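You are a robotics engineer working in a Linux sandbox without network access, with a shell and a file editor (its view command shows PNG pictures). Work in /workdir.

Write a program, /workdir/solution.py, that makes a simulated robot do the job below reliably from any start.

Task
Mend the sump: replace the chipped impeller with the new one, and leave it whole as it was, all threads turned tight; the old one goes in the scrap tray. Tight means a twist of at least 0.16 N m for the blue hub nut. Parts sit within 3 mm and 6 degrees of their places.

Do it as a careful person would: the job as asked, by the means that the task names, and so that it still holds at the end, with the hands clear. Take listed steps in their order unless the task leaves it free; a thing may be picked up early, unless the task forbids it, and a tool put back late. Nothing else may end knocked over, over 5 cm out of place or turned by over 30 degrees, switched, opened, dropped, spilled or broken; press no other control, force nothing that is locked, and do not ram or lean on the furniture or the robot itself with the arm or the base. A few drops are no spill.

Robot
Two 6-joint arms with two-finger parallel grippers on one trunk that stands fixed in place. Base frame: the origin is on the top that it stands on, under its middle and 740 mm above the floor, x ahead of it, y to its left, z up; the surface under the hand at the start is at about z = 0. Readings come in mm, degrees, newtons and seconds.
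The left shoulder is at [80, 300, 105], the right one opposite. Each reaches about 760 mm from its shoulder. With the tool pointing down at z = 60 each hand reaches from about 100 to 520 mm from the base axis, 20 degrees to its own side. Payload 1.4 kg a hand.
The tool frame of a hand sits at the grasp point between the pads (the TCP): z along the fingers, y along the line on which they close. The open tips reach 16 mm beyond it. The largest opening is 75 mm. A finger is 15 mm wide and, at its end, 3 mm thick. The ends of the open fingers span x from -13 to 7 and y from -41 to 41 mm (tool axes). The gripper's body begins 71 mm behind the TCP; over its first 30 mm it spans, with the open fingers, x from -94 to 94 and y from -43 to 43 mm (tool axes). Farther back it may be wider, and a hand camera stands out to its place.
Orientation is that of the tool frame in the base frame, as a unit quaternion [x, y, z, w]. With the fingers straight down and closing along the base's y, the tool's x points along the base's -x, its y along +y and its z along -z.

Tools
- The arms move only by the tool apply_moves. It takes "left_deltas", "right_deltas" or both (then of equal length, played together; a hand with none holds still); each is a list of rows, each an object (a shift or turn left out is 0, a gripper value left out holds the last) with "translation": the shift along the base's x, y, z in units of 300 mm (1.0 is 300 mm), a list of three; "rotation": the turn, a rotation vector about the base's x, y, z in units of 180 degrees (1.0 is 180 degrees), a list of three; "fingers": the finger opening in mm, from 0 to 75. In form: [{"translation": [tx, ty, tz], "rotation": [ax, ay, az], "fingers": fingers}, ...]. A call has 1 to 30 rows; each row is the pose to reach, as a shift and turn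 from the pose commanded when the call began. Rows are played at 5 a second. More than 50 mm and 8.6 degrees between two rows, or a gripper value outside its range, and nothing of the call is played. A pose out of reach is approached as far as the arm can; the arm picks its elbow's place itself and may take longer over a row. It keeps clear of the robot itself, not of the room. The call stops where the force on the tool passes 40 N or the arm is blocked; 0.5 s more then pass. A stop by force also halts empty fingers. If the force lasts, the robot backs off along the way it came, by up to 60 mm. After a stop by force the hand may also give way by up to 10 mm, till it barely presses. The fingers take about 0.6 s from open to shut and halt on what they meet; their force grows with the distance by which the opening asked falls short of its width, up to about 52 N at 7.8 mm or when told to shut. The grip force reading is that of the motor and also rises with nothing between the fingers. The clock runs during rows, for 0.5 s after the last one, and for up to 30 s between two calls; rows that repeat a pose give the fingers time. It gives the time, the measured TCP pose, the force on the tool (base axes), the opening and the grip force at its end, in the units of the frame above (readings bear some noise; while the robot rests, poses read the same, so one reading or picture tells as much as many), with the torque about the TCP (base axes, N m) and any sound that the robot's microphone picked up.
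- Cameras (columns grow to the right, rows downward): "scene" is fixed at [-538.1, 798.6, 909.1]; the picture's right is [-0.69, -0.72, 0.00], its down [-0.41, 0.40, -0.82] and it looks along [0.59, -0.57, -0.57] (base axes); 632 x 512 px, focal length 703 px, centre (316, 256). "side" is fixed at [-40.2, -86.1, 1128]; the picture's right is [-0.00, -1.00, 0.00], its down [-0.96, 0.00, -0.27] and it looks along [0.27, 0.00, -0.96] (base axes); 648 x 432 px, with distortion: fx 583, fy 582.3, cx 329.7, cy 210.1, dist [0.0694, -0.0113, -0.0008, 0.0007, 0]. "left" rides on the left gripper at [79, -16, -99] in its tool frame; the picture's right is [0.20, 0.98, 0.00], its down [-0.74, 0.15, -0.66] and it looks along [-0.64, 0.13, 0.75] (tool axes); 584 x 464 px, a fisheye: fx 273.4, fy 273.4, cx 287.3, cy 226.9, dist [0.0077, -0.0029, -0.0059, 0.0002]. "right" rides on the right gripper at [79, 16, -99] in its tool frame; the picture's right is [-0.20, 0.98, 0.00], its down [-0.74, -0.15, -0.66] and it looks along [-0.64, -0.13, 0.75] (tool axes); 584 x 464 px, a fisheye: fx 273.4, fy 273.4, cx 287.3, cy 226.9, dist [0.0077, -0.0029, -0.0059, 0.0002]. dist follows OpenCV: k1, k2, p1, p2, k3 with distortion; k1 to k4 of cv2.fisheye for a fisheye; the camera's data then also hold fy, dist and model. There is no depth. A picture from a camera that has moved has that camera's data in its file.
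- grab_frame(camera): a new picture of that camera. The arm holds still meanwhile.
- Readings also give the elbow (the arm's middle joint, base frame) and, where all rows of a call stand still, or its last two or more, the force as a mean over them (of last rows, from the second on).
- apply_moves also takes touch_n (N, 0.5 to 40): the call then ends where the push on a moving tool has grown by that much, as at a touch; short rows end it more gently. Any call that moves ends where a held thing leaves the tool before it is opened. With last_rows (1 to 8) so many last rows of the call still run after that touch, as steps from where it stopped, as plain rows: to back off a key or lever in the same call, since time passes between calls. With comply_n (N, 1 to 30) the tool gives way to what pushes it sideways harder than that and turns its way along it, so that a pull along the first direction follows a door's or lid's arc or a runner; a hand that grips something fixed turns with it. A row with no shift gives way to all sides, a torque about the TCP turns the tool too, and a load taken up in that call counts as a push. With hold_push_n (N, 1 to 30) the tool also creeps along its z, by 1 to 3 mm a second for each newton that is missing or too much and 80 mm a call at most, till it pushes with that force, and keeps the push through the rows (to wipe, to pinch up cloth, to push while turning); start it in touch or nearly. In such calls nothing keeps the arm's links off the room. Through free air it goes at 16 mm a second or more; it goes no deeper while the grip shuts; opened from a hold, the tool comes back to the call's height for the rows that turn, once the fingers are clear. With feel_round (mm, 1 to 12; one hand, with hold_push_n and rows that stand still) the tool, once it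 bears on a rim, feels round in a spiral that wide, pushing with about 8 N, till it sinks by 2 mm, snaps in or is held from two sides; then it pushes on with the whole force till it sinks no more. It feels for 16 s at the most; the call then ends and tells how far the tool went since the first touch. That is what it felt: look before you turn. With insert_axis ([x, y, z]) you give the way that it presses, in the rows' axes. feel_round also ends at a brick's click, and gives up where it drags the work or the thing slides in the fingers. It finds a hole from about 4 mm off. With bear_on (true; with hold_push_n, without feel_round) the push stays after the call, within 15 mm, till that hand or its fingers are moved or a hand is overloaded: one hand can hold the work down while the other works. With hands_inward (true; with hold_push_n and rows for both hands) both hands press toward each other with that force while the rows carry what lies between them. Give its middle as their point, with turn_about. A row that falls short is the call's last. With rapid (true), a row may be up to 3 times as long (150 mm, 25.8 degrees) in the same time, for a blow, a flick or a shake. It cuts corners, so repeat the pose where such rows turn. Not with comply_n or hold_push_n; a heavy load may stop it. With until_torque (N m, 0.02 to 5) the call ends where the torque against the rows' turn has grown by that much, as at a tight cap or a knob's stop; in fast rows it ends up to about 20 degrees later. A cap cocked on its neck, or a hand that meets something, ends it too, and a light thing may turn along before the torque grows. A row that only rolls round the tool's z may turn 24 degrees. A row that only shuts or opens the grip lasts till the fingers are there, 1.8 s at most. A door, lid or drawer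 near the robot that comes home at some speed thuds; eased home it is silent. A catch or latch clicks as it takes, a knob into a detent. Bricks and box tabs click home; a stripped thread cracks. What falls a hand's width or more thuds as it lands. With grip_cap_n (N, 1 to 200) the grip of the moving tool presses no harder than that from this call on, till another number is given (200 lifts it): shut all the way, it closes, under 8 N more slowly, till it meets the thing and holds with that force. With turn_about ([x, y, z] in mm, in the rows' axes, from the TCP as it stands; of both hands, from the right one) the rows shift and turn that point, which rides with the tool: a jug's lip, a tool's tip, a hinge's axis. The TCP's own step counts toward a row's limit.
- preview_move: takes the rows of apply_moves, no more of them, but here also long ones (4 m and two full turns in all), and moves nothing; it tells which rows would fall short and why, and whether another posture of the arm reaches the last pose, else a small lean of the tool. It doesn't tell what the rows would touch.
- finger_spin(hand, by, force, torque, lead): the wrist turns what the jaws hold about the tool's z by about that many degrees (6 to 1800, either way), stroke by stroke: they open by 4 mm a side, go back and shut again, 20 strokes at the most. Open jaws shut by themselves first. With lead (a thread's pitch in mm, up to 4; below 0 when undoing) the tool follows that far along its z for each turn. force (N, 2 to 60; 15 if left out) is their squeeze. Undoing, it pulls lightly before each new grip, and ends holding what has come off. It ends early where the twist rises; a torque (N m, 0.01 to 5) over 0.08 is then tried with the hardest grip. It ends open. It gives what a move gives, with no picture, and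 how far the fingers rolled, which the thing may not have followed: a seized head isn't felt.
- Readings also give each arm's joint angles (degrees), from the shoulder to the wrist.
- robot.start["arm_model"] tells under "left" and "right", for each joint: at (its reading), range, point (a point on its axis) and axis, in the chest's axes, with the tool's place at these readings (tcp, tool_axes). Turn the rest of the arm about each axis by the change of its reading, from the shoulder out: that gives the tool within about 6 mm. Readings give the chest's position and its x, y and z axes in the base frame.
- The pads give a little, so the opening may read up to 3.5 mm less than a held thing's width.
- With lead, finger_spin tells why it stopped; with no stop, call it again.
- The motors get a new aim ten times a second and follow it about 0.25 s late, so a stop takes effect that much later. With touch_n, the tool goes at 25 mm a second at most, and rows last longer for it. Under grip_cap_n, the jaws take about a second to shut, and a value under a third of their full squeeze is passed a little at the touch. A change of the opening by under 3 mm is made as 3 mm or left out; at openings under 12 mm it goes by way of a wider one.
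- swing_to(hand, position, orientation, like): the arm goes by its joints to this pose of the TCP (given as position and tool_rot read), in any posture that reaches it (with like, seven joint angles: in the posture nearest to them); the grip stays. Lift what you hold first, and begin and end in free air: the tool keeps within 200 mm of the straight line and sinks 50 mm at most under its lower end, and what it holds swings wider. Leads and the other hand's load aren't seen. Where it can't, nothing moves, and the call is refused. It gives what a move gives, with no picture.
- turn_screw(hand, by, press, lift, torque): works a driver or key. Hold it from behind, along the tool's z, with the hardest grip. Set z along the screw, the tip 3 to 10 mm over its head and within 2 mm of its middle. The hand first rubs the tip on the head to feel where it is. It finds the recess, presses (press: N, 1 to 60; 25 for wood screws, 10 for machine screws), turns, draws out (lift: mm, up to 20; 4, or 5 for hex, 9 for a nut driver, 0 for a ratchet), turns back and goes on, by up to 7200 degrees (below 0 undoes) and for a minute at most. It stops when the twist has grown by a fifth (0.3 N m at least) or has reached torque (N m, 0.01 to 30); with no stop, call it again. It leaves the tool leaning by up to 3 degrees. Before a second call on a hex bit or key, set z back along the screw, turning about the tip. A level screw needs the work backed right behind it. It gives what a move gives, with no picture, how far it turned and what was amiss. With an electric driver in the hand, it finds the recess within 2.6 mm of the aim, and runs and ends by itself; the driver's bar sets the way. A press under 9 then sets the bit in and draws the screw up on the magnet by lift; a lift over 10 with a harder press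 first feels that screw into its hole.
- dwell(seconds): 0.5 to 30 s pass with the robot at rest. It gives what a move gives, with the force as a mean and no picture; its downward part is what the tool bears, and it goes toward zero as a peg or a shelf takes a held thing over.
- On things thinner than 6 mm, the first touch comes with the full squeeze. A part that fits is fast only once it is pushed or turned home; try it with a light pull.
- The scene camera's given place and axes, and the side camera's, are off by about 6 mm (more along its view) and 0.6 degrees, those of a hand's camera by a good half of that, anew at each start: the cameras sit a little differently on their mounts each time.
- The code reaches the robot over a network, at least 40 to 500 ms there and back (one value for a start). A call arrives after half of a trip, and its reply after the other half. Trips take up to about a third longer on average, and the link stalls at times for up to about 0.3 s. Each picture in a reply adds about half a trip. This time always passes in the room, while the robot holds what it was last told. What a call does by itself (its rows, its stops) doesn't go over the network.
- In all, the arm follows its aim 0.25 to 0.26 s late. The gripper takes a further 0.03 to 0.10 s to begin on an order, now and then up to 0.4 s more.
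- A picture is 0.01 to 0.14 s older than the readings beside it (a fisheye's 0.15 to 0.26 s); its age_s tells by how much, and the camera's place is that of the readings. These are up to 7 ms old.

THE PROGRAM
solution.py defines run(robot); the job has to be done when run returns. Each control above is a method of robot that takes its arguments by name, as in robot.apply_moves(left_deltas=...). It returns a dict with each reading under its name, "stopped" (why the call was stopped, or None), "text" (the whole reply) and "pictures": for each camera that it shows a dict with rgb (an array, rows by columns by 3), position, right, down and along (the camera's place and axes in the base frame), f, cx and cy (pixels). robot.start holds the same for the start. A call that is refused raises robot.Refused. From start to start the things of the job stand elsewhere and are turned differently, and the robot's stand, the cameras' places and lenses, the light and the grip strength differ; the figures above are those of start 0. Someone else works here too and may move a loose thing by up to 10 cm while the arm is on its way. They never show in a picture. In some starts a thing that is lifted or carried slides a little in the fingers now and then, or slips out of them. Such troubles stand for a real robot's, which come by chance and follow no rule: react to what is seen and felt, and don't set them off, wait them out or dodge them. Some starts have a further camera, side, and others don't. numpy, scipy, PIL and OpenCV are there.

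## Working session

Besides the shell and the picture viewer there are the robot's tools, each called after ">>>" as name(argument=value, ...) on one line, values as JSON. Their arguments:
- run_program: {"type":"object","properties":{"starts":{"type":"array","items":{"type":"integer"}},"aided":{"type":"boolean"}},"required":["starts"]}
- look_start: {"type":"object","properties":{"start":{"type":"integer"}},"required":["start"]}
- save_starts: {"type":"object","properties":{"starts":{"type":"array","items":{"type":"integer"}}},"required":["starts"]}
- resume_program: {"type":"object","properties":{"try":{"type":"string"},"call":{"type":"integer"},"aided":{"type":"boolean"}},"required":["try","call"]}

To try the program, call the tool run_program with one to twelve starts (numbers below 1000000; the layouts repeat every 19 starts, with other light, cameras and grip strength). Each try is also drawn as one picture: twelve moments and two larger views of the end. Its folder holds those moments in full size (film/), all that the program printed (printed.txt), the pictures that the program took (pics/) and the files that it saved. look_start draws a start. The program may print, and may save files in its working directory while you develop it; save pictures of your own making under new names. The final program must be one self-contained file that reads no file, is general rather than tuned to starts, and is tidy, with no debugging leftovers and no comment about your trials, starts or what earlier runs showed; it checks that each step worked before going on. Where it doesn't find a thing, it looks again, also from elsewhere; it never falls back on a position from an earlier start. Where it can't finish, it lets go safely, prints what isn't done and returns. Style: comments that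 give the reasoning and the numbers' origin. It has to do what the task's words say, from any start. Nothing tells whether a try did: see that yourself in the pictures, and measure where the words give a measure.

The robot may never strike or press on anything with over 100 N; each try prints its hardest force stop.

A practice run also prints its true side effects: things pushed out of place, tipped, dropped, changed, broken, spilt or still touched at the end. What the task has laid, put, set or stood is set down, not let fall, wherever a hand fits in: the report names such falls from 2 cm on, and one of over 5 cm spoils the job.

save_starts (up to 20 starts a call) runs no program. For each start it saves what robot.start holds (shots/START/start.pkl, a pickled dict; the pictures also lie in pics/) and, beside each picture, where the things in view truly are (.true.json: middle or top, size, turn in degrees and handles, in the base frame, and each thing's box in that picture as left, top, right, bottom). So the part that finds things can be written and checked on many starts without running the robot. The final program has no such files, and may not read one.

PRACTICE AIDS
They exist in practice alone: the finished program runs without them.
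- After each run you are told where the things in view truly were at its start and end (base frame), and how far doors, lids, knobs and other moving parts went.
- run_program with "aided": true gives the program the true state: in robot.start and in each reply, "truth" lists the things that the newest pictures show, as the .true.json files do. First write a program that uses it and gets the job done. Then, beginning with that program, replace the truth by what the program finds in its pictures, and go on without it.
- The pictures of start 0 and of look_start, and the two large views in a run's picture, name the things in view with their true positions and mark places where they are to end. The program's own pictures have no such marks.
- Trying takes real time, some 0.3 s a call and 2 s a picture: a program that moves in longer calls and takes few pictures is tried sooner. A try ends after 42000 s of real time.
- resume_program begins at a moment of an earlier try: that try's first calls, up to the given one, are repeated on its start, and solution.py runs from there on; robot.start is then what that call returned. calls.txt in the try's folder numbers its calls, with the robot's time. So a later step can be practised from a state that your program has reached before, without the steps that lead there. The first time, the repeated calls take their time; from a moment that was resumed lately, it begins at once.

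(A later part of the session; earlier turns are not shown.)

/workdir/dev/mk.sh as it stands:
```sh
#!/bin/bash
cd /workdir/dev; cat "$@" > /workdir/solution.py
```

```bash
cd /workdir/src; cat p5_hand.py
```

```text
# ---------------------------------------------------------------------------------------------
# A hand: its calibration and its moves
# ---------------------------------------------------------------------------------------------

GRIP = 45  # firm enough that a part does not pivot between the pads when it meets the post
GAP = 14  # by so much the fingers open wider than a hub
COLUMN_RADIUS = 65  # of the robot's mast and of the arms' feet
MOST_LAG = 1.4  # degrees that a command may lead a joint: thrice its friction, or about 7 N
JOINT_STIFFNESS = np.radians([80, 80, 80, 10, 10, 10])  # N m for each degree


class Hand:
    def __init__(self, bench, name):
        self.bench, self.name = bench, name
        self.side = 1 if name == 'left' else -1
        self.chain = Chain(bench.robot.start, name)
        self.offsets = np.zeros(6)  # the true joint angles less the readings
        self.origin = np.array([280.0, 0, 0])  # the sump in the base frame: ahead, till it is seen
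        self.sightings = []
        self.aim = self.joints  # the joint angles last commanded
        self.lag = np.zeros(6)  # by how much the soft joints trail the command in free air
        self.held, self.in_hand = None, None  # a part, and its pose in the tool's frame
        self.wood = None
        self.mount = camera_mount(name)
        self.find_mount(View(bench.robot.start['pictures'][name]))

    # Readings

    def reading(self, key):
        return np.array(self.bench.reply[f'{self.name}_{key}'], float)

    @property
    def joints(self):
        return self.reading('joint angles')[Chain.MOVING]

    @property
    def opening(self):
        return float(self.reading('grip_width'))

    @property
    def pose(self):
        return frame(-self.origin) @ self.chain.forward(self.joints + self.offsets)[0]

    @property
    def foot(self):
        return self.chain.points[0] * (1, 1, 0) - self.origin

    def polar(self, place):
        """The bearing and the distance of a place from the arm's foot."""
        return bearing_of(place - self.foot), np.hypot(*(place - self.foot)[:2])

    # Seeing

    def find_mount(self, view):
        """The camera sits some millimetres off its place; the fingers in its picture tell how."""
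        edges, eye = finger_edges(self.opening), self.mount[:3, 3]
        match = Match(view, self.mount, lambda _: [(edges, [])], np.eye(4), view.blind)
        match.seek(lattice(*[np.arange(-8, 8.1)] * 3), eye, 2.5)
        if match.fit([3, 3, 3, 0.25, 0.25, 0.25], eye, (4, 3, 2, 2)).share > 0.6:
            self.mount = inverse(match.pose) @ self.mount

    def look(self):
        """Takes a picture, and from it the pose of the held part and the hand's own."""
        self.bench.call('dwell', seconds=0.5)  # a picture is up to a quarter of a second old
        view = View(self.bench.robot.grab_frame(camera=self.name)['pictures'][self.name])
        view.mask = view.covered(view.blind, hand_solids(self.opening), inverse(self.mount))
        self.check_hold()
        if self.held:
            self.see_held(view)
            view.mask = view.covered(view.mask, self.held.solids,
                                     inverse(self.mount) @ self.in_hand)
        view.sighted = self.see_sump(view)
        view.eye = self.pose @ self.mount
        if self.wood is not None:
            view.compare_with(self.wood)
        return view

    def see_held(self, view):
        """The pads centre a part and square it; it may still sit or slide anywhere along them."""
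        part = self.held
        spread = [3, 0.5, 3, 0.3, 3 if part.wide else 0.7, 0.01 if part.round else 3]
        height = self.held_pose[2, 3]
        post = post_solids(height + 5) if on_sump(self.held_pose) and height < POST_TOP else []
        mask = view.covered(view.mask, post, inverse(self.pose @ self.mount))
        matches = []
        for pitch in (0, -4, 4, -8, 8, -12, 12, -16, 16) if part.wide else (0,):
            match = Match(view, self.mount, part.shape,
                          stepped(self.in_hand, np.r_[0, 0, 0, 0, pitch, 0], PADS), mask)
            match.seek(lattice(np.arange(-9, 9.1), [0], np.arange(-7, 9.1), [0], [-1.3, 0, 1.3],
                               [0] if part.round else [-2, -1, 0, 1, 2]), PADS, 2)
            matches.append(match.fit(spread, PADS))
        best = max(matches, key=lambda match: match.count * match.share)
        if best.share > 0.5:
            self.in_hand = best.pose

    def see_sump(self, view):
        self.calibrate()
        tool = self.pose
        match = Match(view, tool @ self.mount, self.bench.shape, np.eye(4), view.mask)
        if len(self.sightings) < 3:
            # Uncalibrated, the hand may be 6 degrees off, and the sump's place is open at first.
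            rim = np.array([0, 0, RIM_TOP])
            for reach, pace in ([] if self.sightings else [(204, 6)]) + [(45, 3), (12, 2)]:
                ways = np.arange(-reach, reach + 1, pace)
                match.seek(lattice(ways, ways, [-10, 0, 10] if pace < 6 else [0]), rim, 1 + pace / 2)
                if pace < 6:
                    match.seek(lattice([0], [0], [0], *[np.arange(-6, 6.1, 1.5)] * 3),
                               placed(match.pose, rim), 3)
            match.fit([15] * 3 + [3] * 3, tool[:3, 3], (10, 7, 5, 3, 2, 2))
        else:
            match.fit([3] * 3 + [0.5] * 3, tool[:3, 3], (7, 5, 3, 2, 2))
        if match.share < 0.55 or match.count < (25 if len(self.sightings) >= 3 else 80):
            return False
        doubt = np.linalg.inv(match.weight + np.diag([1e-3] * 3 + [1e-2] * 3))
        self.sightings.append((self.joints, inverse(match.pose) @ tool, doubt))
        self.calibrate()
        return True

    def calibrate(self):
        """Fits the joints' offsets and the sump's place to the sightings.

        Fixed offsets leave errors that grow with the change of posture, so a sighting counts
        for less the more its posture differs from the present one.
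        """
        prior = np.diag(1 / np.square([1.5] * 6 + [300, 300, 3]))
        for _ in range(4 if self.sightings else 0):
            normal, pull = prior.copy(), -prior @ np.r_[self.offsets, 0, 0, self.origin[2]]
            for joints, seen, doubt in self.sightings:
                pose, slope = self.chain.forward(joints + self.offsets)
                error = step(frame(-self.origin) @ pose, seen)
                slope = np.hstack([slope, -np.eye(6, 3)])
                apart = np.linalg.norm((joints - self.joints) * [1, 1, 1, 1, 1, 0.5])
                noise = np.repeat([0.15 + 0.03 * apart, 0.04 + 0.005 * apart], 3)
                weight = np.linalg.inv(doubt + np.diag(noise ** 2))
                normal += slope.T @ weight @ slope
                pull += slope.T @ weight @ error
            change = np.linalg.solve(normal, pull)
            self.offsets, self.origin = self.offsets + change[:6], self.origin + change[6:]

    # Reach

    def joints_for(self, pose, margin=3):
        """The readings at which the hand has a pose; None if a joint would be near its end."""
        joints = self.chain.backward(frame(self.origin) @ pose)
        if joints is None:
            return None
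        joints = joints - self.offsets
        low, high = self.chain.limits.T
        return joints if np.all((joints > low + margin) & (joints < high - margin)) else None

    def leaning(self, pose):
        """The pose, leaning outward as little as it must: the wrist cannot point down up high."""
        across = heading(self.polar(pose[:3, 3])[0] - 90)
        for lean in range(0, 40, 2):
            leaned = stepped(pose, np.r_[0, 0, 0, across * lean])
            if self.joints_for(leaned, 2) is not None:
                return leaned
        return None

    def from_robot(self, points):
        """How far points are from the mast and the arms' feet. The robot guards only its hands."""
        foot = self.chain.points[0, :2]
        columns = np.array([foot, (0, 0), foot * (1, -1)]) - self.origin[:2]
        return np.linalg.norm(points[:, None, :2] - columns, axis=-1).min(1) - COLUMN_RADIUS

    def allows(self, route, *poses):
        """Whether the robot finds a route, and then these poses, clear of its own body."""
        if route is None:
            return False
        poses = route[::-3][::-1] + [self.leaning(pose) for pose in poses]
        if any(pose is None for pose in poses):
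            return False
        rows = self.rows([self.aim_at(pose) for pose in poses[-30:]])
        reply = self.bench.robot.preview_move(**{f'{self.name}_deltas': rows})
        return 'fall short' not in reply['text']

    # Moving

    def rows(self, aims):
        start = self.chain.forward(self.aim)[0]
        steps = [step(start, self.chain.forward(aim)[0]) for aim in aims]
        return [{'translation': list(by[:3] / 300), 'rotation': list(by[3:] / 180)} for by in steps]

    def play(self, aims, pace=35, fingers=None, **options):
        """Commands the joints through these angles, by at most pace mm and 7.5 degrees a row."""
        fine = [self.aim]
        low, high = self.chain.limits.T
        for aim in np.clip(aims, low + 0.3, high - 0.3):
            by = step(*(self.chain.forward(joints)[0] for joints in (fine[-1], aim)))
            count = 1 + int(max(np.linalg.norm(by[:3]) / pace, np.linalg.norm(by[3:]) / 7.5))
            fine += list(np.linspace(fine[-1], aim, count + 1)[1:])
        for first in range(1, len(fine), 30):
            chunk = fine[first:first + 30]
            rows = self.rows(chunk)
            if fingers is not None:
                rows = [dict(row, fingers=fingers) for row in rows]
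            reply = self.bench.call('apply_moves', **{f'{self.name}_deltas': rows}, **options)
            stopped, short = reply['stopped'], 'out of reach' in reply['text']
            # After a stop or at the end of its reach the robot aims at where it is.
            self.aim = self.joints if stopped or short else chunk[-1]
            self.check_hold()
            if stopped and 'torque' in stopped and 'until_torque' in options:
                return False
            if stopped or short and np.abs(chunk[-1] - self.aim).max() > 2 * MOST_LAG:
                raise Mishap(f'the {self.name} hand was stopped')
        return True

    def aim_at(self, pose):
        joints = None if pose is None else self.joints_for(pose, 0.5)
        if joints is None:
            raise Mishap(f'a place is beyond the {self.name} hand')
        return joints

    def follow(self, poses, **options):
        return self.play([self.aim_at(pose) + self.lag for pose in poses], **options)

    def slide(self, goal, pace=15, **options):
        """Moves in a straight line."""
        start = self.pose
        by = step(start, goal)
        shares = np.linspace(0, 1, 2 + int(np.linalg.norm(by[:3]) / pace))[1:]
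        self.follow([self.leaning(stepped(start, by * share)) for share in shares], **options)

    def settle(self, goal, tolerance):
        """Nudges the hand in free air till it is level with the goal within the tolerance."""
        goal = self.leaning(goal)
        wanted = self.aim_at(goal)
        for _ in range(8):
            error = step(self.pose, goal)
            if np.hypot(*error[:2]) < tolerance and abs(error[2]) < 1.5:
                self.lag = np.clip(self.aim - self.joints, -MOST_LAG / 2, MOST_LAG / 2)
                return
            lead = self.aim - wanted + 0.7 * (wanted - self.joints)
            self.play([wanted + np.clip(lead, -MOST_LAG, MOST_LAG)])

    def route(self, start, goal, part=None, in_hand=None):
        """Poses that lead round the arm's foot from start to goal, over whatever is in the way."""
        (bearing, out), (end_bearing, end_out) = self.polar(start[:3, 3]), self.polar(goal[:3, 3])
        swing = end_bearing - bearing
        roll, end_roll = wrapped(yaw_of(start) - bearing), wrapped(yaw_of(goal) - end_bearing)
        turn = swing + end_roll - roll
        # What is left of the turn is the change of tilt, taken in the tool's own axes.
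        tilting = Rotation.from_matrix((spin(z=turn) @ start[:3, :3]).T @ goal[:3, :3]).as_rotvec()
        length = np.hypot(np.radians(swing) * max(out, end_out), end_out - out)
        points = hand_points(self.opening)
        carried = placed(in_hand, part.underside) if part else points[:1]
        points = np.vstack([points, carried])

        def at(share, height):
            place = self.foot + heading(bearing + swing * share) * (out + (end_out - out) * share)
            axes = spin(z=turn * share) @ start[:3, :3] @ spin(*np.degrees(tilting) * share)
            return self.leaning(frame((*place[:2], height), axes))

        def clear(pose):
            where = placed(pose, points)
            return where[:, 2].min() > CLUTTER_TOP and self.bench.room(where, [part]).min() > 8

        shares = np.linspace(0, 1, 2 + int(max(length / 22, abs(turn) / 7)))
        heights = []
        for share in shares:
            height = start[2, 3] + (goal[2, 3] - start[2, 3]) * share
            while (pose := at(share, height)) is not None and not clear(pose):
                height += 6
            if pose is None or self.from_robot(placed(pose, carried)).min() < 0:
                return None
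            heights.append(height)
        # The arm cuts corners, so it climbs two steps early and sinks two steps late.
        return [at(share, max(heights[max(k - 2, 0):k + 3])) for k, share in enumerate(shares)]

    def travel(self, goal, fingers=None):
        poses = self.route(self.pose, goal, self.held, self.in_hand)
        if poses is None:
            raise Mishap(f'the {self.name} hand finds no clear way')
        self.lag = np.zeros(6)  # it is mostly friction, and so holds only nearby
        self.follow(poses + [self.leaning(goal)], fingers=fingers)

    def press(self, start, force):
        """Pushes up or down on what is held fast, from the command start at which it rested.

        The joints are springs. Each is wound up by its share of the force, so that the wrist
        puts no bending on the part, as a command that is merely shifted would.
        """
        lever = np.degrees(self.chain.forward(self.joints)[1][2]) / 1000
        self.play([start + force * lever / JOINT_STIFFNESS], pace=6)

    def relax(self):
        """Takes the command back to where the hand is, so that it stays put when it lets go."""
        self.play([self.joints + self.lag])

    def lower(self, goal):
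        """Sinks to about the goal till something stops it, and tells how far above it that was.

        Friction drowns a light touch in the force reading; the hand's falling behind shows it.
        """
        for depth in (5, 9, 13):
            self.slide(raised(goal, -depth), pace=8)
            height = step(goal, self.pose)[2]
            if height + depth > 3.5:
                break
        return height

    def feel_in(self, goal):
        """Rubs the held part on what it stands on, in a spiral, till it drops over it.

        The command lies 7 mm deeper, for a push of about 3 N. Friction keeps the part up to 5 mm
        inside the commanded circle.
        """
        start = self.pose
        middle = frame((*goal[:2, 3], start[2, 3] - 7), goal[:3, :3])
        spiral = np.linspace(1, 9, 224)[:, None] * heading(45 * np.arange(224))
        for asides in np.split(spiral, 16):
            self.follow([self.leaning(frame(aside) @ middle) for aside in asides])
            if step(start, self.pose)[2] < -3:
                return True
        return False

    def comes_up(self):
        """Pulls upward with some 4 N, and tells whether the held part follows."""
        self.relax()
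        start, rest = self.pose, self.aim
        self.follow([self.leaning(raised(start, 11))])
        if step(start, self.pose)[2] > 5:
            return True
        self.play([rest])
        return False

    # Gripping

    def set_fingers(self, opening, force=GRIP):
        self.play([self.aim] * 2, fingers=opening, grip_cap_n=force)

    def take(self, part, force=GRIP):
        self.set_fingers(0, force)
        if abs(self.opening - part.hub) > 2.5:
            self.set_fingers(part.hub + GAP)
            raise Mishap(f'the fingers missed the {part.name}')
        in_hand = inverse(self.pose) @ part.pose
        in_hand[1, 3] -= placed(in_hand, np.array([0, 0, part.grip_height]))[1]  # the pads centre it
        self.held, self.in_hand, part.state = part, in_hand, 'held'

    def let_go(self, state):
        part, pose = self.held, self.held_pose
        part.pose, part.state, self.held = upright(pose[:3, 3], yaw_of(pose)), state, None
        self.set_fingers(part.hub + GAP)

    def check_hold(self):
        """Fingers that have lost their part run shut, or onto the post."""
        part = self.held
        if part and (self.opening < 0.7 * part.hub or 'left the tool' in self.bench.reply['text']):
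            part.pose, part.state, self.held = self.held_pose, 'lost', None
            self.set_fingers(part.hub + GAP)
            raise Mishap(f'the {part.name} slipped out of the {self.name} hand')

    def carrying(self, pose):
        """The tool's pose at which the held part has this pose."""
        return pose @ inverse(self.in_hand)

    @property
    def held_pose(self):
        return self.pose @ self.in_hand
```

```bash
cd /workdir/src; cat p7_job.py
```

```text
# ---------------------------------------------------------------------------------------------
# The job
# ---------------------------------------------------------------------------------------------

PITCH = 1.75  # of the nut's thread
NUT_GRIP = 26  # the pads then slip at about 0.5 N m, which spares the thread
TIGHT = 0.42  # N m as read: the 0.16 asked for, up to 0.15 of the wrist's friction, and a reserve
MISHAPS = 15  # so many steps may go wrong before the job is given up


class Job:
    def __init__(self, robot):
        self.bench = Bench(robot)
        self.hands = [Hand(self.bench, name) for name in ('left', 'right')]
        self.planner = Planner(self.bench, self.hands)
        self.begun = self.tight = self.done = False
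        self.undone = 0  # the nut's turn from where it was tight

    # What comes next

    def left_to_do(self):
        """The parts that are not yet where they are to end, in the order of their steps."""
        bench = self.bench
        order = [bench.old, bench.new, bench.screen, bench.arm, bench.nut]
        while order and order[0].state == ('scrapped' if order[0] is bench.old else 'seated'):
            if order.pop(0) is bench.nut and not self.tight:
                return [bench.nut]
        return order

    def advance(self):
        """Takes the next step. The state of things alone tells which, also after a mishap."""
        bench, to_do = self.bench, self.left_to_do()
        full = [hand for hand in self.hands if hand.held]
        lost = [part for part in bench.parts if part.state == 'lost']
        in_the_way = [part for part in to_do[1:] if part.aboard]
        if not self.begun:
            self.begin()
        elif full:
            self.empty(full[0])
        elif lost:
            self.search(lost[0])
        elif in_the_way:
            self.take_off(in_the_way[-1])
        elif not to_do:
            self.finish()
        elif to_do[0] is bench.old:
            self.scrap(bench.old)
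        else:
            self.put_on(to_do[0])

    # Looking round

    def lookout(self, hand, bearing=-15, out=220, roll=0):
        """A pose high over the bench, by default the hand's rest. Angles count inward."""
        bearing, roll = -hand.side * bearing, -hand.side * roll
        return pointing(hand.foot + heading(bearing) * out + (0, 0, 185), bearing + roll)

    def make_way(self, but=None):
        for hand in self.hands:
            rest = self.lookout(hand)
            if hand is not but and np.linalg.norm(step(hand.pose, rest)[:3]) > 30:
                hand.travel(rest)

    def look_at(self, place, hand=None):
        """A view of a place from high above, by the nearer hand unless one is named."""
        hand = hand or min(self.hands, key=lambda hand: hand.polar(place)[1])
        self.make_way(hand)
        bearing, out = hand.polar(place)
        for farthest, roll in itertools.product((400, 300, 140), (0, -45, 45)):
            spot = hand.foot + heading(bearing) * np.clip(out - 30, 140, farthest) + (0, 0, 175)
            pose = pointing(spot, bearing + roll)
            if hand.allows(hand.route(hand.pose, pose, hand.held, hand.in_hand)):
                hand.travel(pose)
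                break
        return hand.look()

    def survey(self):
        """Both hands look all over the bench. This calibrates them, too."""
        views = []
        for hand in self.hands:
            self.make_way(hand)
            seen = []
            for post in (10, 260, 25), (50, 250, 0), (85, 190, -35), (30, 180, -40), (-15, 220, 0):
                hand.travel(self.lookout(hand, *post), fingers=75)
                view = hand.look()
                seen += [view] if view.sighted or len(hand.sightings) >= 3 else []
            if len(hand.sightings) < 3:
                raise Mishap(f'the {hand.name} hand has not seen the sump')
            hand.wood = wood_in(seen)
            for view in seen:
                view.compare_with(hand.wood)
            views += seen
        self.bench.chart(views)
        for part in self.bench.parts:
            if part.state == 'lost' or part.state == 'loose' and not part.aboard:
                if not self.bench.find(part, views):
                    part.state = 'lost'

    def begin(self):
        for hand in self.hands:
            hand.slide(self.lookout(hand), pace=30)
        self.survey()
        self.planner.find_berths()
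        self.begun = True

    def search(self, part):
        """Finds a part that is not where it was: it may have been moved, or have fallen."""
        bench, views = self.bench, []
        for hand in self.hands:
            self.withdraw(hand)
        for aside in (0, 0, 0), (-70, 70, 0), (-70, -70, 0):
            views.append(self.look_at(part.pose[:3, 3] + aside))
            if part is bench.old and bench.in_tray(views[-1]):
                part.state = 'scrapped'
                return
            if (on_sump(part.pose) and bench.find_aboard(part, views[-1])
                    or bench.find(part, views, within=160)):
                return
        self.survey()
        if part.state == 'lost':
            raise GiveUp(f'the {part.name} is nowhere to be seen')

    def locate(self, part, view):
        """Takes the pose of a part that is at rest from a close view."""
        if not part.aboard:
            found = self.bench.find(part, [view], within=130)
        elif found := (pose := self.bench.inspect(part, view)) is not None:
            off = step(part.seat, pose)
            if part.state == 'seated' and part is not self.bench.nut and off[2] < 3:
                pose = upright(part.seat[:3, 3], yaw_of(pose))  # its seat holds it truer than that
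            part.pose = pose
        if not found:
            part.state = 'lost'
            raise Mishap(f'the {part.name} is not where it was')

    # Taking and setting down

    def plan(self, part, goal):
        """A way to take a part to the goal, else to any place; with a margin if there is one."""
        self.make_way()
        for hand in self.hands:  # the robot judges a way with the fingers as they stand
            hand.set_fingers(part.hub + GAP)
        for margin in MARGIN, 0:
            way = goal is not None and self.planner.carry(part, [(0, goal)], margin)
            if way := way or self.planner.carry(part, self.planner.places_for(part), margin):
                return way
        raise Mishap(f'neither hand can take the {part.name}')

    def reach_for(self, part, goal):
        """Brings open fingers round a part's hub, ready to take it to the goal (or any place)."""
        for _ in range(4):
            way, before = self.plan(part, goal), part.pose
            hand = way.hand
            hand.travel(self.planner.hover(part, way.grip))
            self.locate(part, hand.look())
            change, tool = step(before, part.pose), part.pose @ inverse(way.grip)
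            if (np.linalg.norm(change[:3]) < 15 and np.linalg.norm(change[3:]) < 10
                    and hand.allows([], tool)):
                hand.slide(raised(tool, 25))
                hand.settle(raised(tool, 20), 2)
                hand.slide(tool)
                hand.settle(tool, 0.8)
                return way
        raise Mishap(f'the {part.name} does not stay in one place')

    def pick_up(self, part, way):
        hand = way.hand
        if part.state != 'seated':
            hand.take(part)
        elif part is self.bench.nut:
            self.undo_nut(way._replace(goal=part.pose))
        else:
            hand.take(part)
            if not part.wide:
                self.pull_off(hand)
        self.lift(hand)

    def pull_off(self, hand):
        """An impeller is a push fit, which takes 5 to about 25 N."""
        rest, start = hand.aim, hand.pose
        for force in range(6, 40, 3):
            hand.press(rest, force)
            if step(start, hand.pose)[2] > 6:
                return hand.relax()
        raise Mishap(f'the {hand.held.name} does not come off')

    def lift(self, hand):
        part, pose = hand.held, hand.held_pose
        top = raised(hand.pose, self.planner.lift_from(part, pose))
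        hand.slide(top, pace=10)
        hand.settle(top, 2)
        if step(hand.pose, top)[2] > 4:
            raise Mishap(f'the {part.name} sticks')
        hand.look()

    def set_down(self, hand, pose, state):
        part = hand.held
        hand.travel(raised(hand.carrying(pose), 50))
        hand.look()
        hand.slide(raised(hand.carrying(pose), 16))
        hand.settle(raised(hand.carrying(pose), 12), 3)
        if hand.lower(hand.carrying(pose)) > 9:
            self.bench.mark(part.distance(MAP, pose) < 0, False)
            raise Mishap(f'something is in the way of the {part.name}')
        hand.relax()
        hand.let_go(state)
        hand.slide(raised(hand.pose, 65))

    def park(self, hand, pose):
        part = hand.held
        self.set_down(hand, pose, 'loose')
        self.locate(part, hand.look())

    def empty(self, hand):
        """Frees a hand after a mishap. What is fast stays; else it is set down on bare table."""
        part = hand.held
        if on_sump(hand.held_pose) and self.planner.lift_from(part, hand.held_pose) > 3:
            if not hand.comes_up():
                home = part is self.bench.nut or step(part.seat, hand.held_pose)[2] < 3
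                hand.let_go('seated' if home else 'loose')
                return self.withdraw(hand)
        self.lift(hand)
        self.park(hand, self.planner.drop_off(hand))

    def withdraw(self, hand):
        """Takes the open hand straight up, over the sump's height."""
        if hand.pose[2, 3] < 160:
            hand.slide(raised(hand.pose, 165 - hand.pose[2, 3]))

    # The nut

    def stroke(self, way, start, end, lift=0):
        """The tool's poses as it turns the nut, at the height that the nut now has.

        The angles count from the way's goal, which is the strokes' anticlockwise end.
        """
        height = POST_TOP + self.undone * PITCH / 360 + lift
        angles = np.linspace(start, end, 2 + int(abs(end - start) / 7.6))[1:]
        return [upright((0, 0, height), yaw_of(way.goal) + angle) @ inverse(way.grip)
                for angle in angles]

    def regrip(self, way, start, end, force):
        """Turns the open hand back, and takes the nut anew."""
        poses = self.stroke(way, start, end)
        way.hand.follow(poses)
        way.hand.settle(poses[-1], 1.2)
        self.bench.nut.pose = poses[-1] @ way.grip
        way.hand.take(self.bench.nut, force)

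    def undo_nut(self, way):
        hand, self.tight = way.hand, False
        while self.undone < 3600:  # the stud has under seven turns of thread
            self.regrip(way, 0, -STROKE, GRIP)
            self.undone += STROKE
            turn = self.stroke(way, -STROKE, 0)
            # Towards the stroke's end the hand pulls, so that a free nut comes up at once.
            hand.follow([raised(pose, pull) for pose, pull in zip(turn, np.linspace(0, 10, len(turn)))])
            if step(turn[-1], hand.pose)[2] > 6:
                return
            hand.follow(turn[-1:])
            hand.let_go('seated')
        raise GiveUp('the nut does not come off')

    def start_nut(self, hand, goal):
        """Sets the nut on the stud and gives it a stroke; True if the thread has taken it."""
        hand.lower(hand.carrying(goal))
        hand.relax()
        hand.set_fingers(0, NUT_GRIP)
        self.undone = (goal[2, 3] - POST_TOP) * 360 / PITCH - STROKE
        way = Carry(hand, hand.in_hand, goal)
        hand.follow(self.stroke(way, 0, -STROKE, -4))
        if not hand.comes_up():
            return True
        hand.follow(self.stroke(way, -STROKE, 0, 12))
        hand.set_fingers(0)
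        return False

    def tighten_nut(self, way, start):
        """Screws the nut down; the open hand stands at the angle start of its stroke."""
        hand = way.hand
        while self.undone > -600:
            self.regrip(way, start, 0, NUT_GRIP)
            self.undone -= STROKE
            turn, start = self.stroke(way, 0, -STROKE, -2), -STROKE
            twist = 0
            if not hand.follow(turn, until_torque=0.12):
                # The twist has begun to rise: on by 3 degrees at a time, to the thread's stop.
                for angle in np.arange(wrapped(yaw_of(hand.pose) - yaw_of(turn[-1])), 0, -3):
                    hand.follow([upright((0, 0, 0), angle) @ turn[-1]])
                    if (twist := abs(hand.reading('torque')[2])) > TIGHT:
                        hand.relax()
                        break
            hand.let_go('seated')
            if twist > TIGHT:
                return
        raise Mishap('the nut does not draw tight')

    # Fitting the other parts

    def slip_on(self, hand, goal):
        """Lowers the held part over its post or shaft; False if it stands on top of that."""
        part = hand.held
        if hand.lower(hand.carrying(raised(goal, -5))) > 3 and not hand.feel_in(hand.carrying(goal)):
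            return False
        if hand.lower(hand.carrying(upright(part.seat[:3, 3], yaw_of(goal)))) > 6:
            raise Mishap(f'the {part.name} sticks on its way down')
        return True

    def snap_on(self, hand, goal):
        """Presses the impeller onto its shaft; True if it then withstands a light pull."""
        if not self.slip_on(hand, goal):
            return False
        hand.relax()
        rest = hand.aim
        for force in range(6, 31, 3):
            hand.press(rest, -force)
            if self.bench.heard('snap'):
                break
        hand.play([rest])
        return not hand.comes_up()

    def fit(self, hand, yaw):
        """Brings the held part over its seat, lines it up by sight, and puts it home."""
        part, bench = hand.held, self.bench
        mouth, put_home = {bench.nut: (STUD_TOP - 1, self.start_nut),
                           bench.new: (SHAFT_TOP, self.snap_on)}.get(part, (POST_TOP, self.slip_on))
        entry = upright((*part.seat[:2, 3], mouth), yaw)
        top = raised(entry, max(self.planner.lift_from(part, entry), 14))
        hand.travel(hand.carrying(raised(top, 4)))
        hand.look()
        hand.settle(hand.carrying(top), 2)
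        # The holes leave 0.7 mm of play, and the pictures are about as good as that.
        for aside in [np.zeros(3)] * 2 + list(1.5 * heading(np.arange(0, 360, 120))):
            goal = frame(aside) @ entry
            hand.slide(hand.carrying(raised(goal, 10)), pace=8)
            hand.settle(hand.carrying(raised(goal, 8)), 1)
            hand.look()
            for height in 8, 5, 2.5:
                hand.settle(hand.carrying(raised(goal, height)), 0.4)
            if put_home(hand, goal):
                hand.relax()
                return hand.let_go('seated')
        raise Mishap(f'the {part.name} does not go home')

    # The steps

    def take_off(self, part):
        berth = self.planner.berths.get(part)
        # Something may have been put there in the meantime.
        if berth is not None and not self.bench.is_free(part, berth, self.look_at(berth[:3, 3])):
            self.make_way()
            self.planner.find_berths()
            raise Mishap(f'the place for the {part.name} is taken')
        way = self.reach_for(part, berth)
        self.pick_up(part, way)
        self.planner.berths.pop(part, None)
        self.park(way.hand, way.goal)

    def fetch(self, part, goal):
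        """Picks a part up for its goal. If no hand reaches both, it is first moved nearer."""
        way = self.reach_for(part, goal)
        self.pick_up(part, way)
        if np.linalg.norm(step(way.goal, goal)[:3]) > 1:
            self.park(way.hand, way.goal)
            raise Mishap(f'the {part.name} had to be set down on the way')
        return way

    def scrap(self, part):
        bench = self.bench
        way = self.fetch(part, raised(bench.tray.pose, 4))
        hand = way.hand
        self.locate(bench.tray, self.look_at(bench.tray.pose[:3, 3], hand))
        self.set_down(hand, upright((*bench.tray.pose[:2, 3], 4), yaw_of(way.goal)), 'scrapped')
        if not bench.in_tray(hand.look()):
            part.state = 'lost'
            raise Mishap(f'the {part.name} is not in the tray')

    def put_on(self, part):
        nut = self.bench.nut
        if part is nut and nut.state == 'seated':  # on its thread, but not yet tight
            way = self.reach_for(nut, nut.seat)
            self.tighten_nut(way._replace(goal=nut.pose), 0)
        else:
            way = self.fetch(part, part.seat)
            self.fit(way.hand, yaw_of(way.goal))
            if part is nut:
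                self.tighten_nut(way, -STROKE)
        self.withdraw(way.hand)
        self.locate(part, way.hand.look())
        if step(part.seat, part.pose)[2] > 2.5:
            if part is nut:  # tight too early: it is cocked on its thread
                return self.take_off(nut)
            part.state = 'loose'
            raise Mishap(f'the {part.name} is not down in its seat')
        self.tight = part is nut

    def finish(self):
        self.make_way()
        self.done = True

    def stand_down(self):
        """Frees the hands and takes them clear, as far as that can be done."""
        for hand in self.hands:
            for way_out in self.empty, self.unload:
                with contextlib.suppress(Mishap, GiveUp, self.bench.robot.Refused):
                    if hand.held:
                        way_out(hand)
        with contextlib.suppress(Mishap, self.bench.robot.Refused):
            self.make_way()

    def unload(self, hand):
        """Sets the held part down on whatever lies straight under it."""
        while hand.held_pose[2, 3] > 0 and hand.lower(raised(hand.pose, -8)) < 0:
            pass
        hand.relax()
        hand.let_go('loose')
        self.withdraw(hand)


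def run(robot):
    job = Job(robot)
    for _ in range(MISHAPS):
        try:
            while not job.done:
                job.advance()
            print('The sump is mended.')
            return
        except (Mishap, robot.Refused) as mishap:
            print(f'Trying again: {mishap}.')
        except Exception as reason:  # whatever it is, nothing may stay in the hands
            print(f'Giving up: {reason}.')
            break
    job.stand_down()
    print('Not in its place, or not fast:', ', '.join(part.name for part in job.left_to_do()))
```

```bash
cd /workdir/src; cat dev.py off.py mk.sh; cat ../dev/l.py; ls ../runs | tail -30
```

```text
# ---- development hooks (not part of the final program) ----
import pickle, time, traceback
np.set_printoptions(suppress=True, linewidth=250, precision=2)
_log = open('log.txt', 'w', buffering=1)
def log(*a): print(*a, file=_log)
_moves = []
_t0 = time.time(); _previews = [0]
class _Kill(Exception): pass
def _guard():
    if time.time() - _t0 > 2700 or _previews[0] > 1500: raise _Kill('dev guard')
_call = Bench.call
def _logged_call(self, control, **kw):
    r = _call(self, control, **kw); self.ncall = getattr(self, 'ncall', 0) + 1
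    extra = [l for l in r['text'].split('\n') if not (l.startswith(('left_', 'right_', 'chest', 't:', 'head pan', 'stops so far')) or 'joints allow' in l)]
    if extra: log('   !!', r['t'], [e.split('; the commanded')[0].split('(the readings')[0] for e in extra])
    _guard()
    return r
Bench.call = _logged_call
_play = Hand.play
def _logged_play(self, aims, *a, **kw):
    q0, a0 = self.joints, self.aim
    try: return _play(self, aims, *a, **kw)
    finally:
        import sys
        f = sys._getframe(1); names = []
        while f and len(names) < 3:
            if not f.f_code.co_name.startswith(('_', '<', 'follow')): names.append(f.f_code.co_name)
            f = f.f_back
        T = self.pose; r = self.bench.reply
        hp = (T @ self.in_hand) if self.held else None
        tr = [(t['centre'], t['yaw'], t['tilt']) for t in r.get('truth') or [] if self.held and 'centre' in t and t['name'].endswith(self.held.name)]
        log(f"{r['t']:.0f}", self.name[0], '<'.join(names), T[:3, 3].round(1), f'yaw {yaw_of(T):.0f} tilt {180-slant_of(T):.1f}', 'F', self.reading('wrist_force'), 'T', self.reading('torque'), 'w', self.opening,
            '' if hp is None else f'part {hp[:3,3].round(1)} sl {slant_of(hp):.1f}', *tr)
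        _moves.append(dict(hand=self.name, t=r['t'], by=names, q0=q0, a0=a0, aims=np.array(aims), aim=self.aim, q=self.joints, F=self.reading('wrist_force'), T=self.reading('torque'), p=self.reading('position'), held=self.held and self.held.name, stopped=r['stopped']))
Hand.play = _logged_play
_fit = Match.fit
_fits = []
def _logged_fit(self, *a, **kw):
    p0 = self.pose; _fit(self, *a, **kw)
    _fits.append(f'{getattr(self.shape, "__name__", "?")}:{self.share:.2f}/{self.count} d{step(p0, self.pose).round(1)}'); return self
Match.fit = _logged_fit
_vinit = View.__init__
def _v(self, pic): _vinit(self, pic); self.pic = pic
View.__init__ = _v
_look = Hand.look; _n = [0]
def _logged_look(self):
    _n[0] += 1; before = dict(offsets=self.offsets.copy(), origin=self.origin.copy(), in_hand=self.in_hand, n=len(self.sightings))
    if _fits: log('     fits', *_fits); _fits.clear()
    v = _look(self)
    pic = dict(v.pic); pic['rgb'] = cv2.imencode('.png', np.asarray(pic['rgb']))[1]
    pickle.dump(dict(pic=pic, hand=self.name, q=self.joints, w=self.opening, mount=self.mount, eye=v.eye, before=before, offsets=self.offsets, origin=self.origin, sighted=v.sighted,
                     sighting=self.sightings[-1] if v.sighted else None, held=self.held and self.held.name, in_hand=self.in_hand, wood=self.wood, truth=self.bench.reply.get('truth'),
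                     parts={p.name: (p.state, p.pose) for p in self.bench.parts}), open(f'look_{_n[0]:03d}.pkl', 'wb'))
    log(f'  LOOK {_n[0]}', self.name[0], v.sighted, *_fits, 'S', self.origin.round(1), '' if not self.held else f'inhand {self.in_hand[:3,3].round(1)}'); _fits.clear()
    return v
Hand.look = _logged_look
_run = run
def run(robot):
    t0 = time.time()
    try: _run(robot)
    except Exception: log(traceback.format_exc()); print(traceback.format_exc()[-600:])
    pickle.dump((_moves, {k: robot.start[k] for k in ('arm_model', 'chest position', 'chest axes') if k in robot.start}), open('moves.pkl', 'wb'))
    log('real', time.time() - t0, 'cpu', time.process_time())
_carry = Planner.carry
def _logged_carry(self, part, goals, *a):
    t = time.process_time(); w = _carry(self, part, goals, *a)
    if w is None: log('  PLAN', part.name, None); return w
    T0, T1 = part.pose @ inverse(w.grip), w.goal @ inverse(w.grip)
    log('  PLAN', part.name, w.hand.name, 'from', part.pose[:3, 3].round(), 'to', w.goal[:3, 3].round(), f'yaws {yaw_of(T0):.0f} {yaw_of(T1):.0f} tilt {180 - slant_of(T0):.0f} cpu {time.process_time() - t:.1f}', *a)
    return w
Planner.carry = _logged_carry
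_find = Bench.find
def _logged_find(self, part, views, **kw):
    ok = _find(self, part, views, **kw); log('  FIND', part.name, ok, part.pose[:3, 3].round(1), f'yaw {yaw_of(part.pose):.1f}', *_fits[-2:]); _fits.clear(); return ok
Bench.find = _logged_find
_allows = Hand.allows
def _logged_allows(self, route, *poses):
    _previews[0] += 1; _guard(); ok = _allows(self, route, *poses)
    pose = poses[0] if poses else route and route[-1]
    if not ok: log('  refused', self.name, None if pose is None else (pose[:3, 3].round(), f'yaw {yaw_of(pose):.0f} tilt {180-slant_of(pose):.0f}'), 'no route' if route is None else '')
    return ok
Hand.allows = _logged_allows
_inspect = Bench.inspect
def _logged_inspect(self, part, view):
    n = len(_fits); p = _inspect(self, part, view); best = max(_fits[n:], key=lambda f: int(f.split('/')[1].split()[0])); del _fits[n:]
    log('  INSPECT', part.name, None if p is None else step(part.seat, p).round(1), best); return p
Bench.inspect = _logged_inspect
_see_held = Hand.see_held
def _logged_see_held(self, view):
    n = len(_fits); ok = _see_held(self, view); best = max(_fits[n:], key=lambda f: int(f.split('/')[1].split()[0])); _fits[n:] = [best]; return ok
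Hand.see_held = _logged_see_held
def _traced(name):
    f = getattr(Job, name)
    def g(self, *a, **kw):
        log(f"STEP {self.bench.reply['t']:.0f} c{getattr(self.bench, 'ncall', 0)}", name, *[x.name for x in a if hasattr(x, 'name')])
        r = f(self, *a, **kw)
        if name in ('snap_on', 'slip_on', 'start_nut'): log('STEP   ->', r)
        return r
    setattr(Job, name, g)
for _name in 'begin empty search take_off scrap put_on finish snap_on slip_on start_nut tighten_nut stand_down'.split(): _traced(_name)
_advance = Job.advance
def _logged_advance(self):
    _dump(self)
    try: _advance(self)
    except Exception as e: log(f"STEP {self.bench.reply['t']:.0f} !!!!", type(e).__name__, e); raise
Job.advance = _logged_advance

_feel = Hand.feel_in
def _logged_feel(self, goal):
    log('STEP   feel'); r = _feel(self, goal); log('STEP   feel ->', r); return r
Hand.feel_in = _logged_feel
def _dump(job):
    b = job.bench
    if not job.begun: pickle.dump(dict(b.robot.start), open('start.pkl', 'wb')); return
    pickle.dump(dict(job={k: v for k, v in vars(job).items() if isinstance(v, (bool, int, float, str))},
        bench={k: np.float32(v) if v.dtype == float else v for k, v in vars(b).items() if isinstance(v, np.ndarray)}, parts={p.name: (p.state, p.pose) for p in b.parts},
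        berths={p.name: v for p, v in job.planner.berths.items()},
        hands=[{k: (v.name if isinstance(v, Part) else v) for k, v in vars(h).items() if k not in ('bench', 'chain')} for h in job.hands]), open(f"state_{b.reply['t']:.0f}.pkl", 'wb'))
def _restore(job, run, t):
    s = pickle.load(open(f'/workdir/runs/{run}/state_{t}.pkl', 'rb')); b = job.bench; named = {p.name: p for p in b.parts}
    vars(job).update(s['job']); vars(b).update(s['bench'])
    for n, (st, pose) in s['parts'].items(): named[n].state, named[n].pose = st, pose
    job.planner.berths = {named[n]: v for n, v in s['berths'].items()}
    for h, d in zip(job.hands, s['hands']): vars(h).update(d); h.held = named.get(d['held'])
RESUME = None
_init = Job.__init__
def _resumed_init(self, robot):
    if not RESUME: return _init(self, robot)
    class R:
        start = pickle.load(open(f'/workdir/runs/{RESUME[0]}/start.pkl', 'rb'))
    _init(self, R); self.bench.robot, self.bench.reply = robot, robot.start; _restore(self, *RESUME)
Job.__init__ = _resumed_init
# offline helpers
import os; os.environ['OMP_NUM_THREADS']='1'; os.environ['OPENBLAS_NUM_THREADS']='1'
import glob,pickle,sys,time
for _f in sorted(glob.glob('/workdir/src/p[0-9]*.py')): exec(compile(open(_f).read(),_f,'exec'))
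np.set_printoptions(suppress=True,linewidth=200,precision=2)
def draw(m,img=None,sc=1,window=2):
    v=m.view
    if img is None: img=cv2.resize(np.uint8(np.clip(v.image,0,255))[...,::-1],None,fx=sc,fy=sc,interpolation=cv2.INTER_CUBIC)
    P,uv,n,t=m.outline()
    if not len(P): return img
    o,c=v.edge_offsets(uv,n,t,window)
    for p,a,b in zip(uv,o,c):
        cv2.circle(img,tuple(np.int32(((p+.5)*sc-.5)*16)),16,(0,255,0) if b>.035 and abs(a)<1 else (0,0,255),-1,cv2.LINE_AA,4)
    return img
def mont(ims,cols,f='/tmp/m.png'):
    ims=list(ims)
    while len(ims)%cols: ims.append(ims[0]*0)
    cv2.imwrite(f,np.vstack([np.hstack(ims[i:i+cols]) for i in range(0,len(ims),cols)]))
def find_mount(view,name,w):
    eye=camera_mount(name); e=finger_edges(w)
    m=Match(view,eye,lambda _:[(e,[])],np.eye(4),view.blind)
    m.seek(lattice(*[np.arange(-8,8.1)]*3),eye[:3,3],2.5).fit([3,3,3,.25,.25,.25],eye[:3,3],(4,3,2,2))
    return inverse(m.pose)@eye,m
def old_snap(f,closed=True,st=0):
    h='left' if 'left' in f else 'right'
    d=pickle.load(open(f'/workdir/shots/{st}/start.pkl','rb')); M,_=find_mount(View(d['pictures'][h]),h,74.9)
    e=pickle.load(open(f'/workdir/runs/{f}.pkl','rb')); v=View(e['pic']); mk=v.covered(v.blind,hand_solids(e['w']),inverse(M))
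    dq=np.array({'left':[-.41,.75,-.39,1.28,.13,-1.94],'right':[-0.41,1.16,-0.94,2.25,1.27,-2.09]}[h])
    T=frame((-283,-60,0))@Chain(d,h).forward(e['q']+dq)[0]
    m=Match(v,T@M,lambda eye:sump_layers(eye,closed),np.eye(4),mk).fit([4,4,4,.5,.5,.5],T[:3,3],(8,5,3,2,2))
    T=inverse(m.pose)@T
    return v,T,M,mk,m,e
def top(v,eye,c,z,half,res):
    G=lattice(np.arange(-half[0],half[0],res),np.arange(-half[1],half[1],res),[z]).reshape(len(np.arange(-half[0],half[0],res)),-1,3)
    return sample(v.image,v.pixels(placed(inverse(eye)@c,G)))
def load_view(f):
    e=pickle.load(open(f,'rb')); pic=dict(e['pic']); pic['rgb']=cv2.imdecode(pic['rgb'],1)
    v=View(pic); v.e=e; v.eye=e['eye']; v.wood=e['wood']; v.hand=e['hand']; v.sighted=e['sighted']
    v.mask=v.covered(v.blind,hand_solids(e['w']),inverse(e['mount']))
    return v
class FakeRobot:
    def __init__(s,st): s.start=pickle.load(open(f'/workdir/shots/{st}/start.pkl','rb'))
def mapimg(a): return np.ascontiguousarray(a[::-1,::-1])
#!/bin/bash
cd /workdir/src; cat p[0-9]*.py "$@" > /workdir/solution.py; python3 -m py_compile /workdir/solution.py
import sys,re
# compact log: dev/l.py run from_t to_t [regex-to-drop]
f=sys.argv[1]; a=float(sys.argv[2]); b=float(sys.argv[3]); drop=sys.argv[4] if len(sys.argv)>4 else '^$'
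t=0
for l in open(f'/workdir/runs/{f}/log.txt'):
    m=re.match(r'(\d+) ',l)
    if m: t=int(m.group(1))
    l=re.sub(r"'stops so far[^']*',? ?|'head pan[^']*',? ?",'',l)
    if re.search(r'!! \S+ \[\]',l): continue
    if a<=t<=b and not re.search(drop,l):
        l=re.sub(r'<(run|take_off|put_on|g|advance)\b','',l.rstrip()); l=re.sub(r'\[ +','[',l); l=re.sub(r' +',' ',l); l=re.sub(r'\.0\b','',l); l=re.sub(r' T \[\S+ \S+ (\S+?) ?\]',r' Tz \1',l)
        print(l[:230])
030_start35
030_start37
030_start47
030_start50
030_start52
030_start9
031_start0
031_start1
031_start10
031_start11
031_start15
031_start2
031_start3
031_start4
031_start5
031_start6
031_start7
031_start8
032_start101
032_start102
032_start103
032_start104
032_start105
032_start106
032_start107
032_start108
032_start109
032_start110
032_start111
032_start112
```

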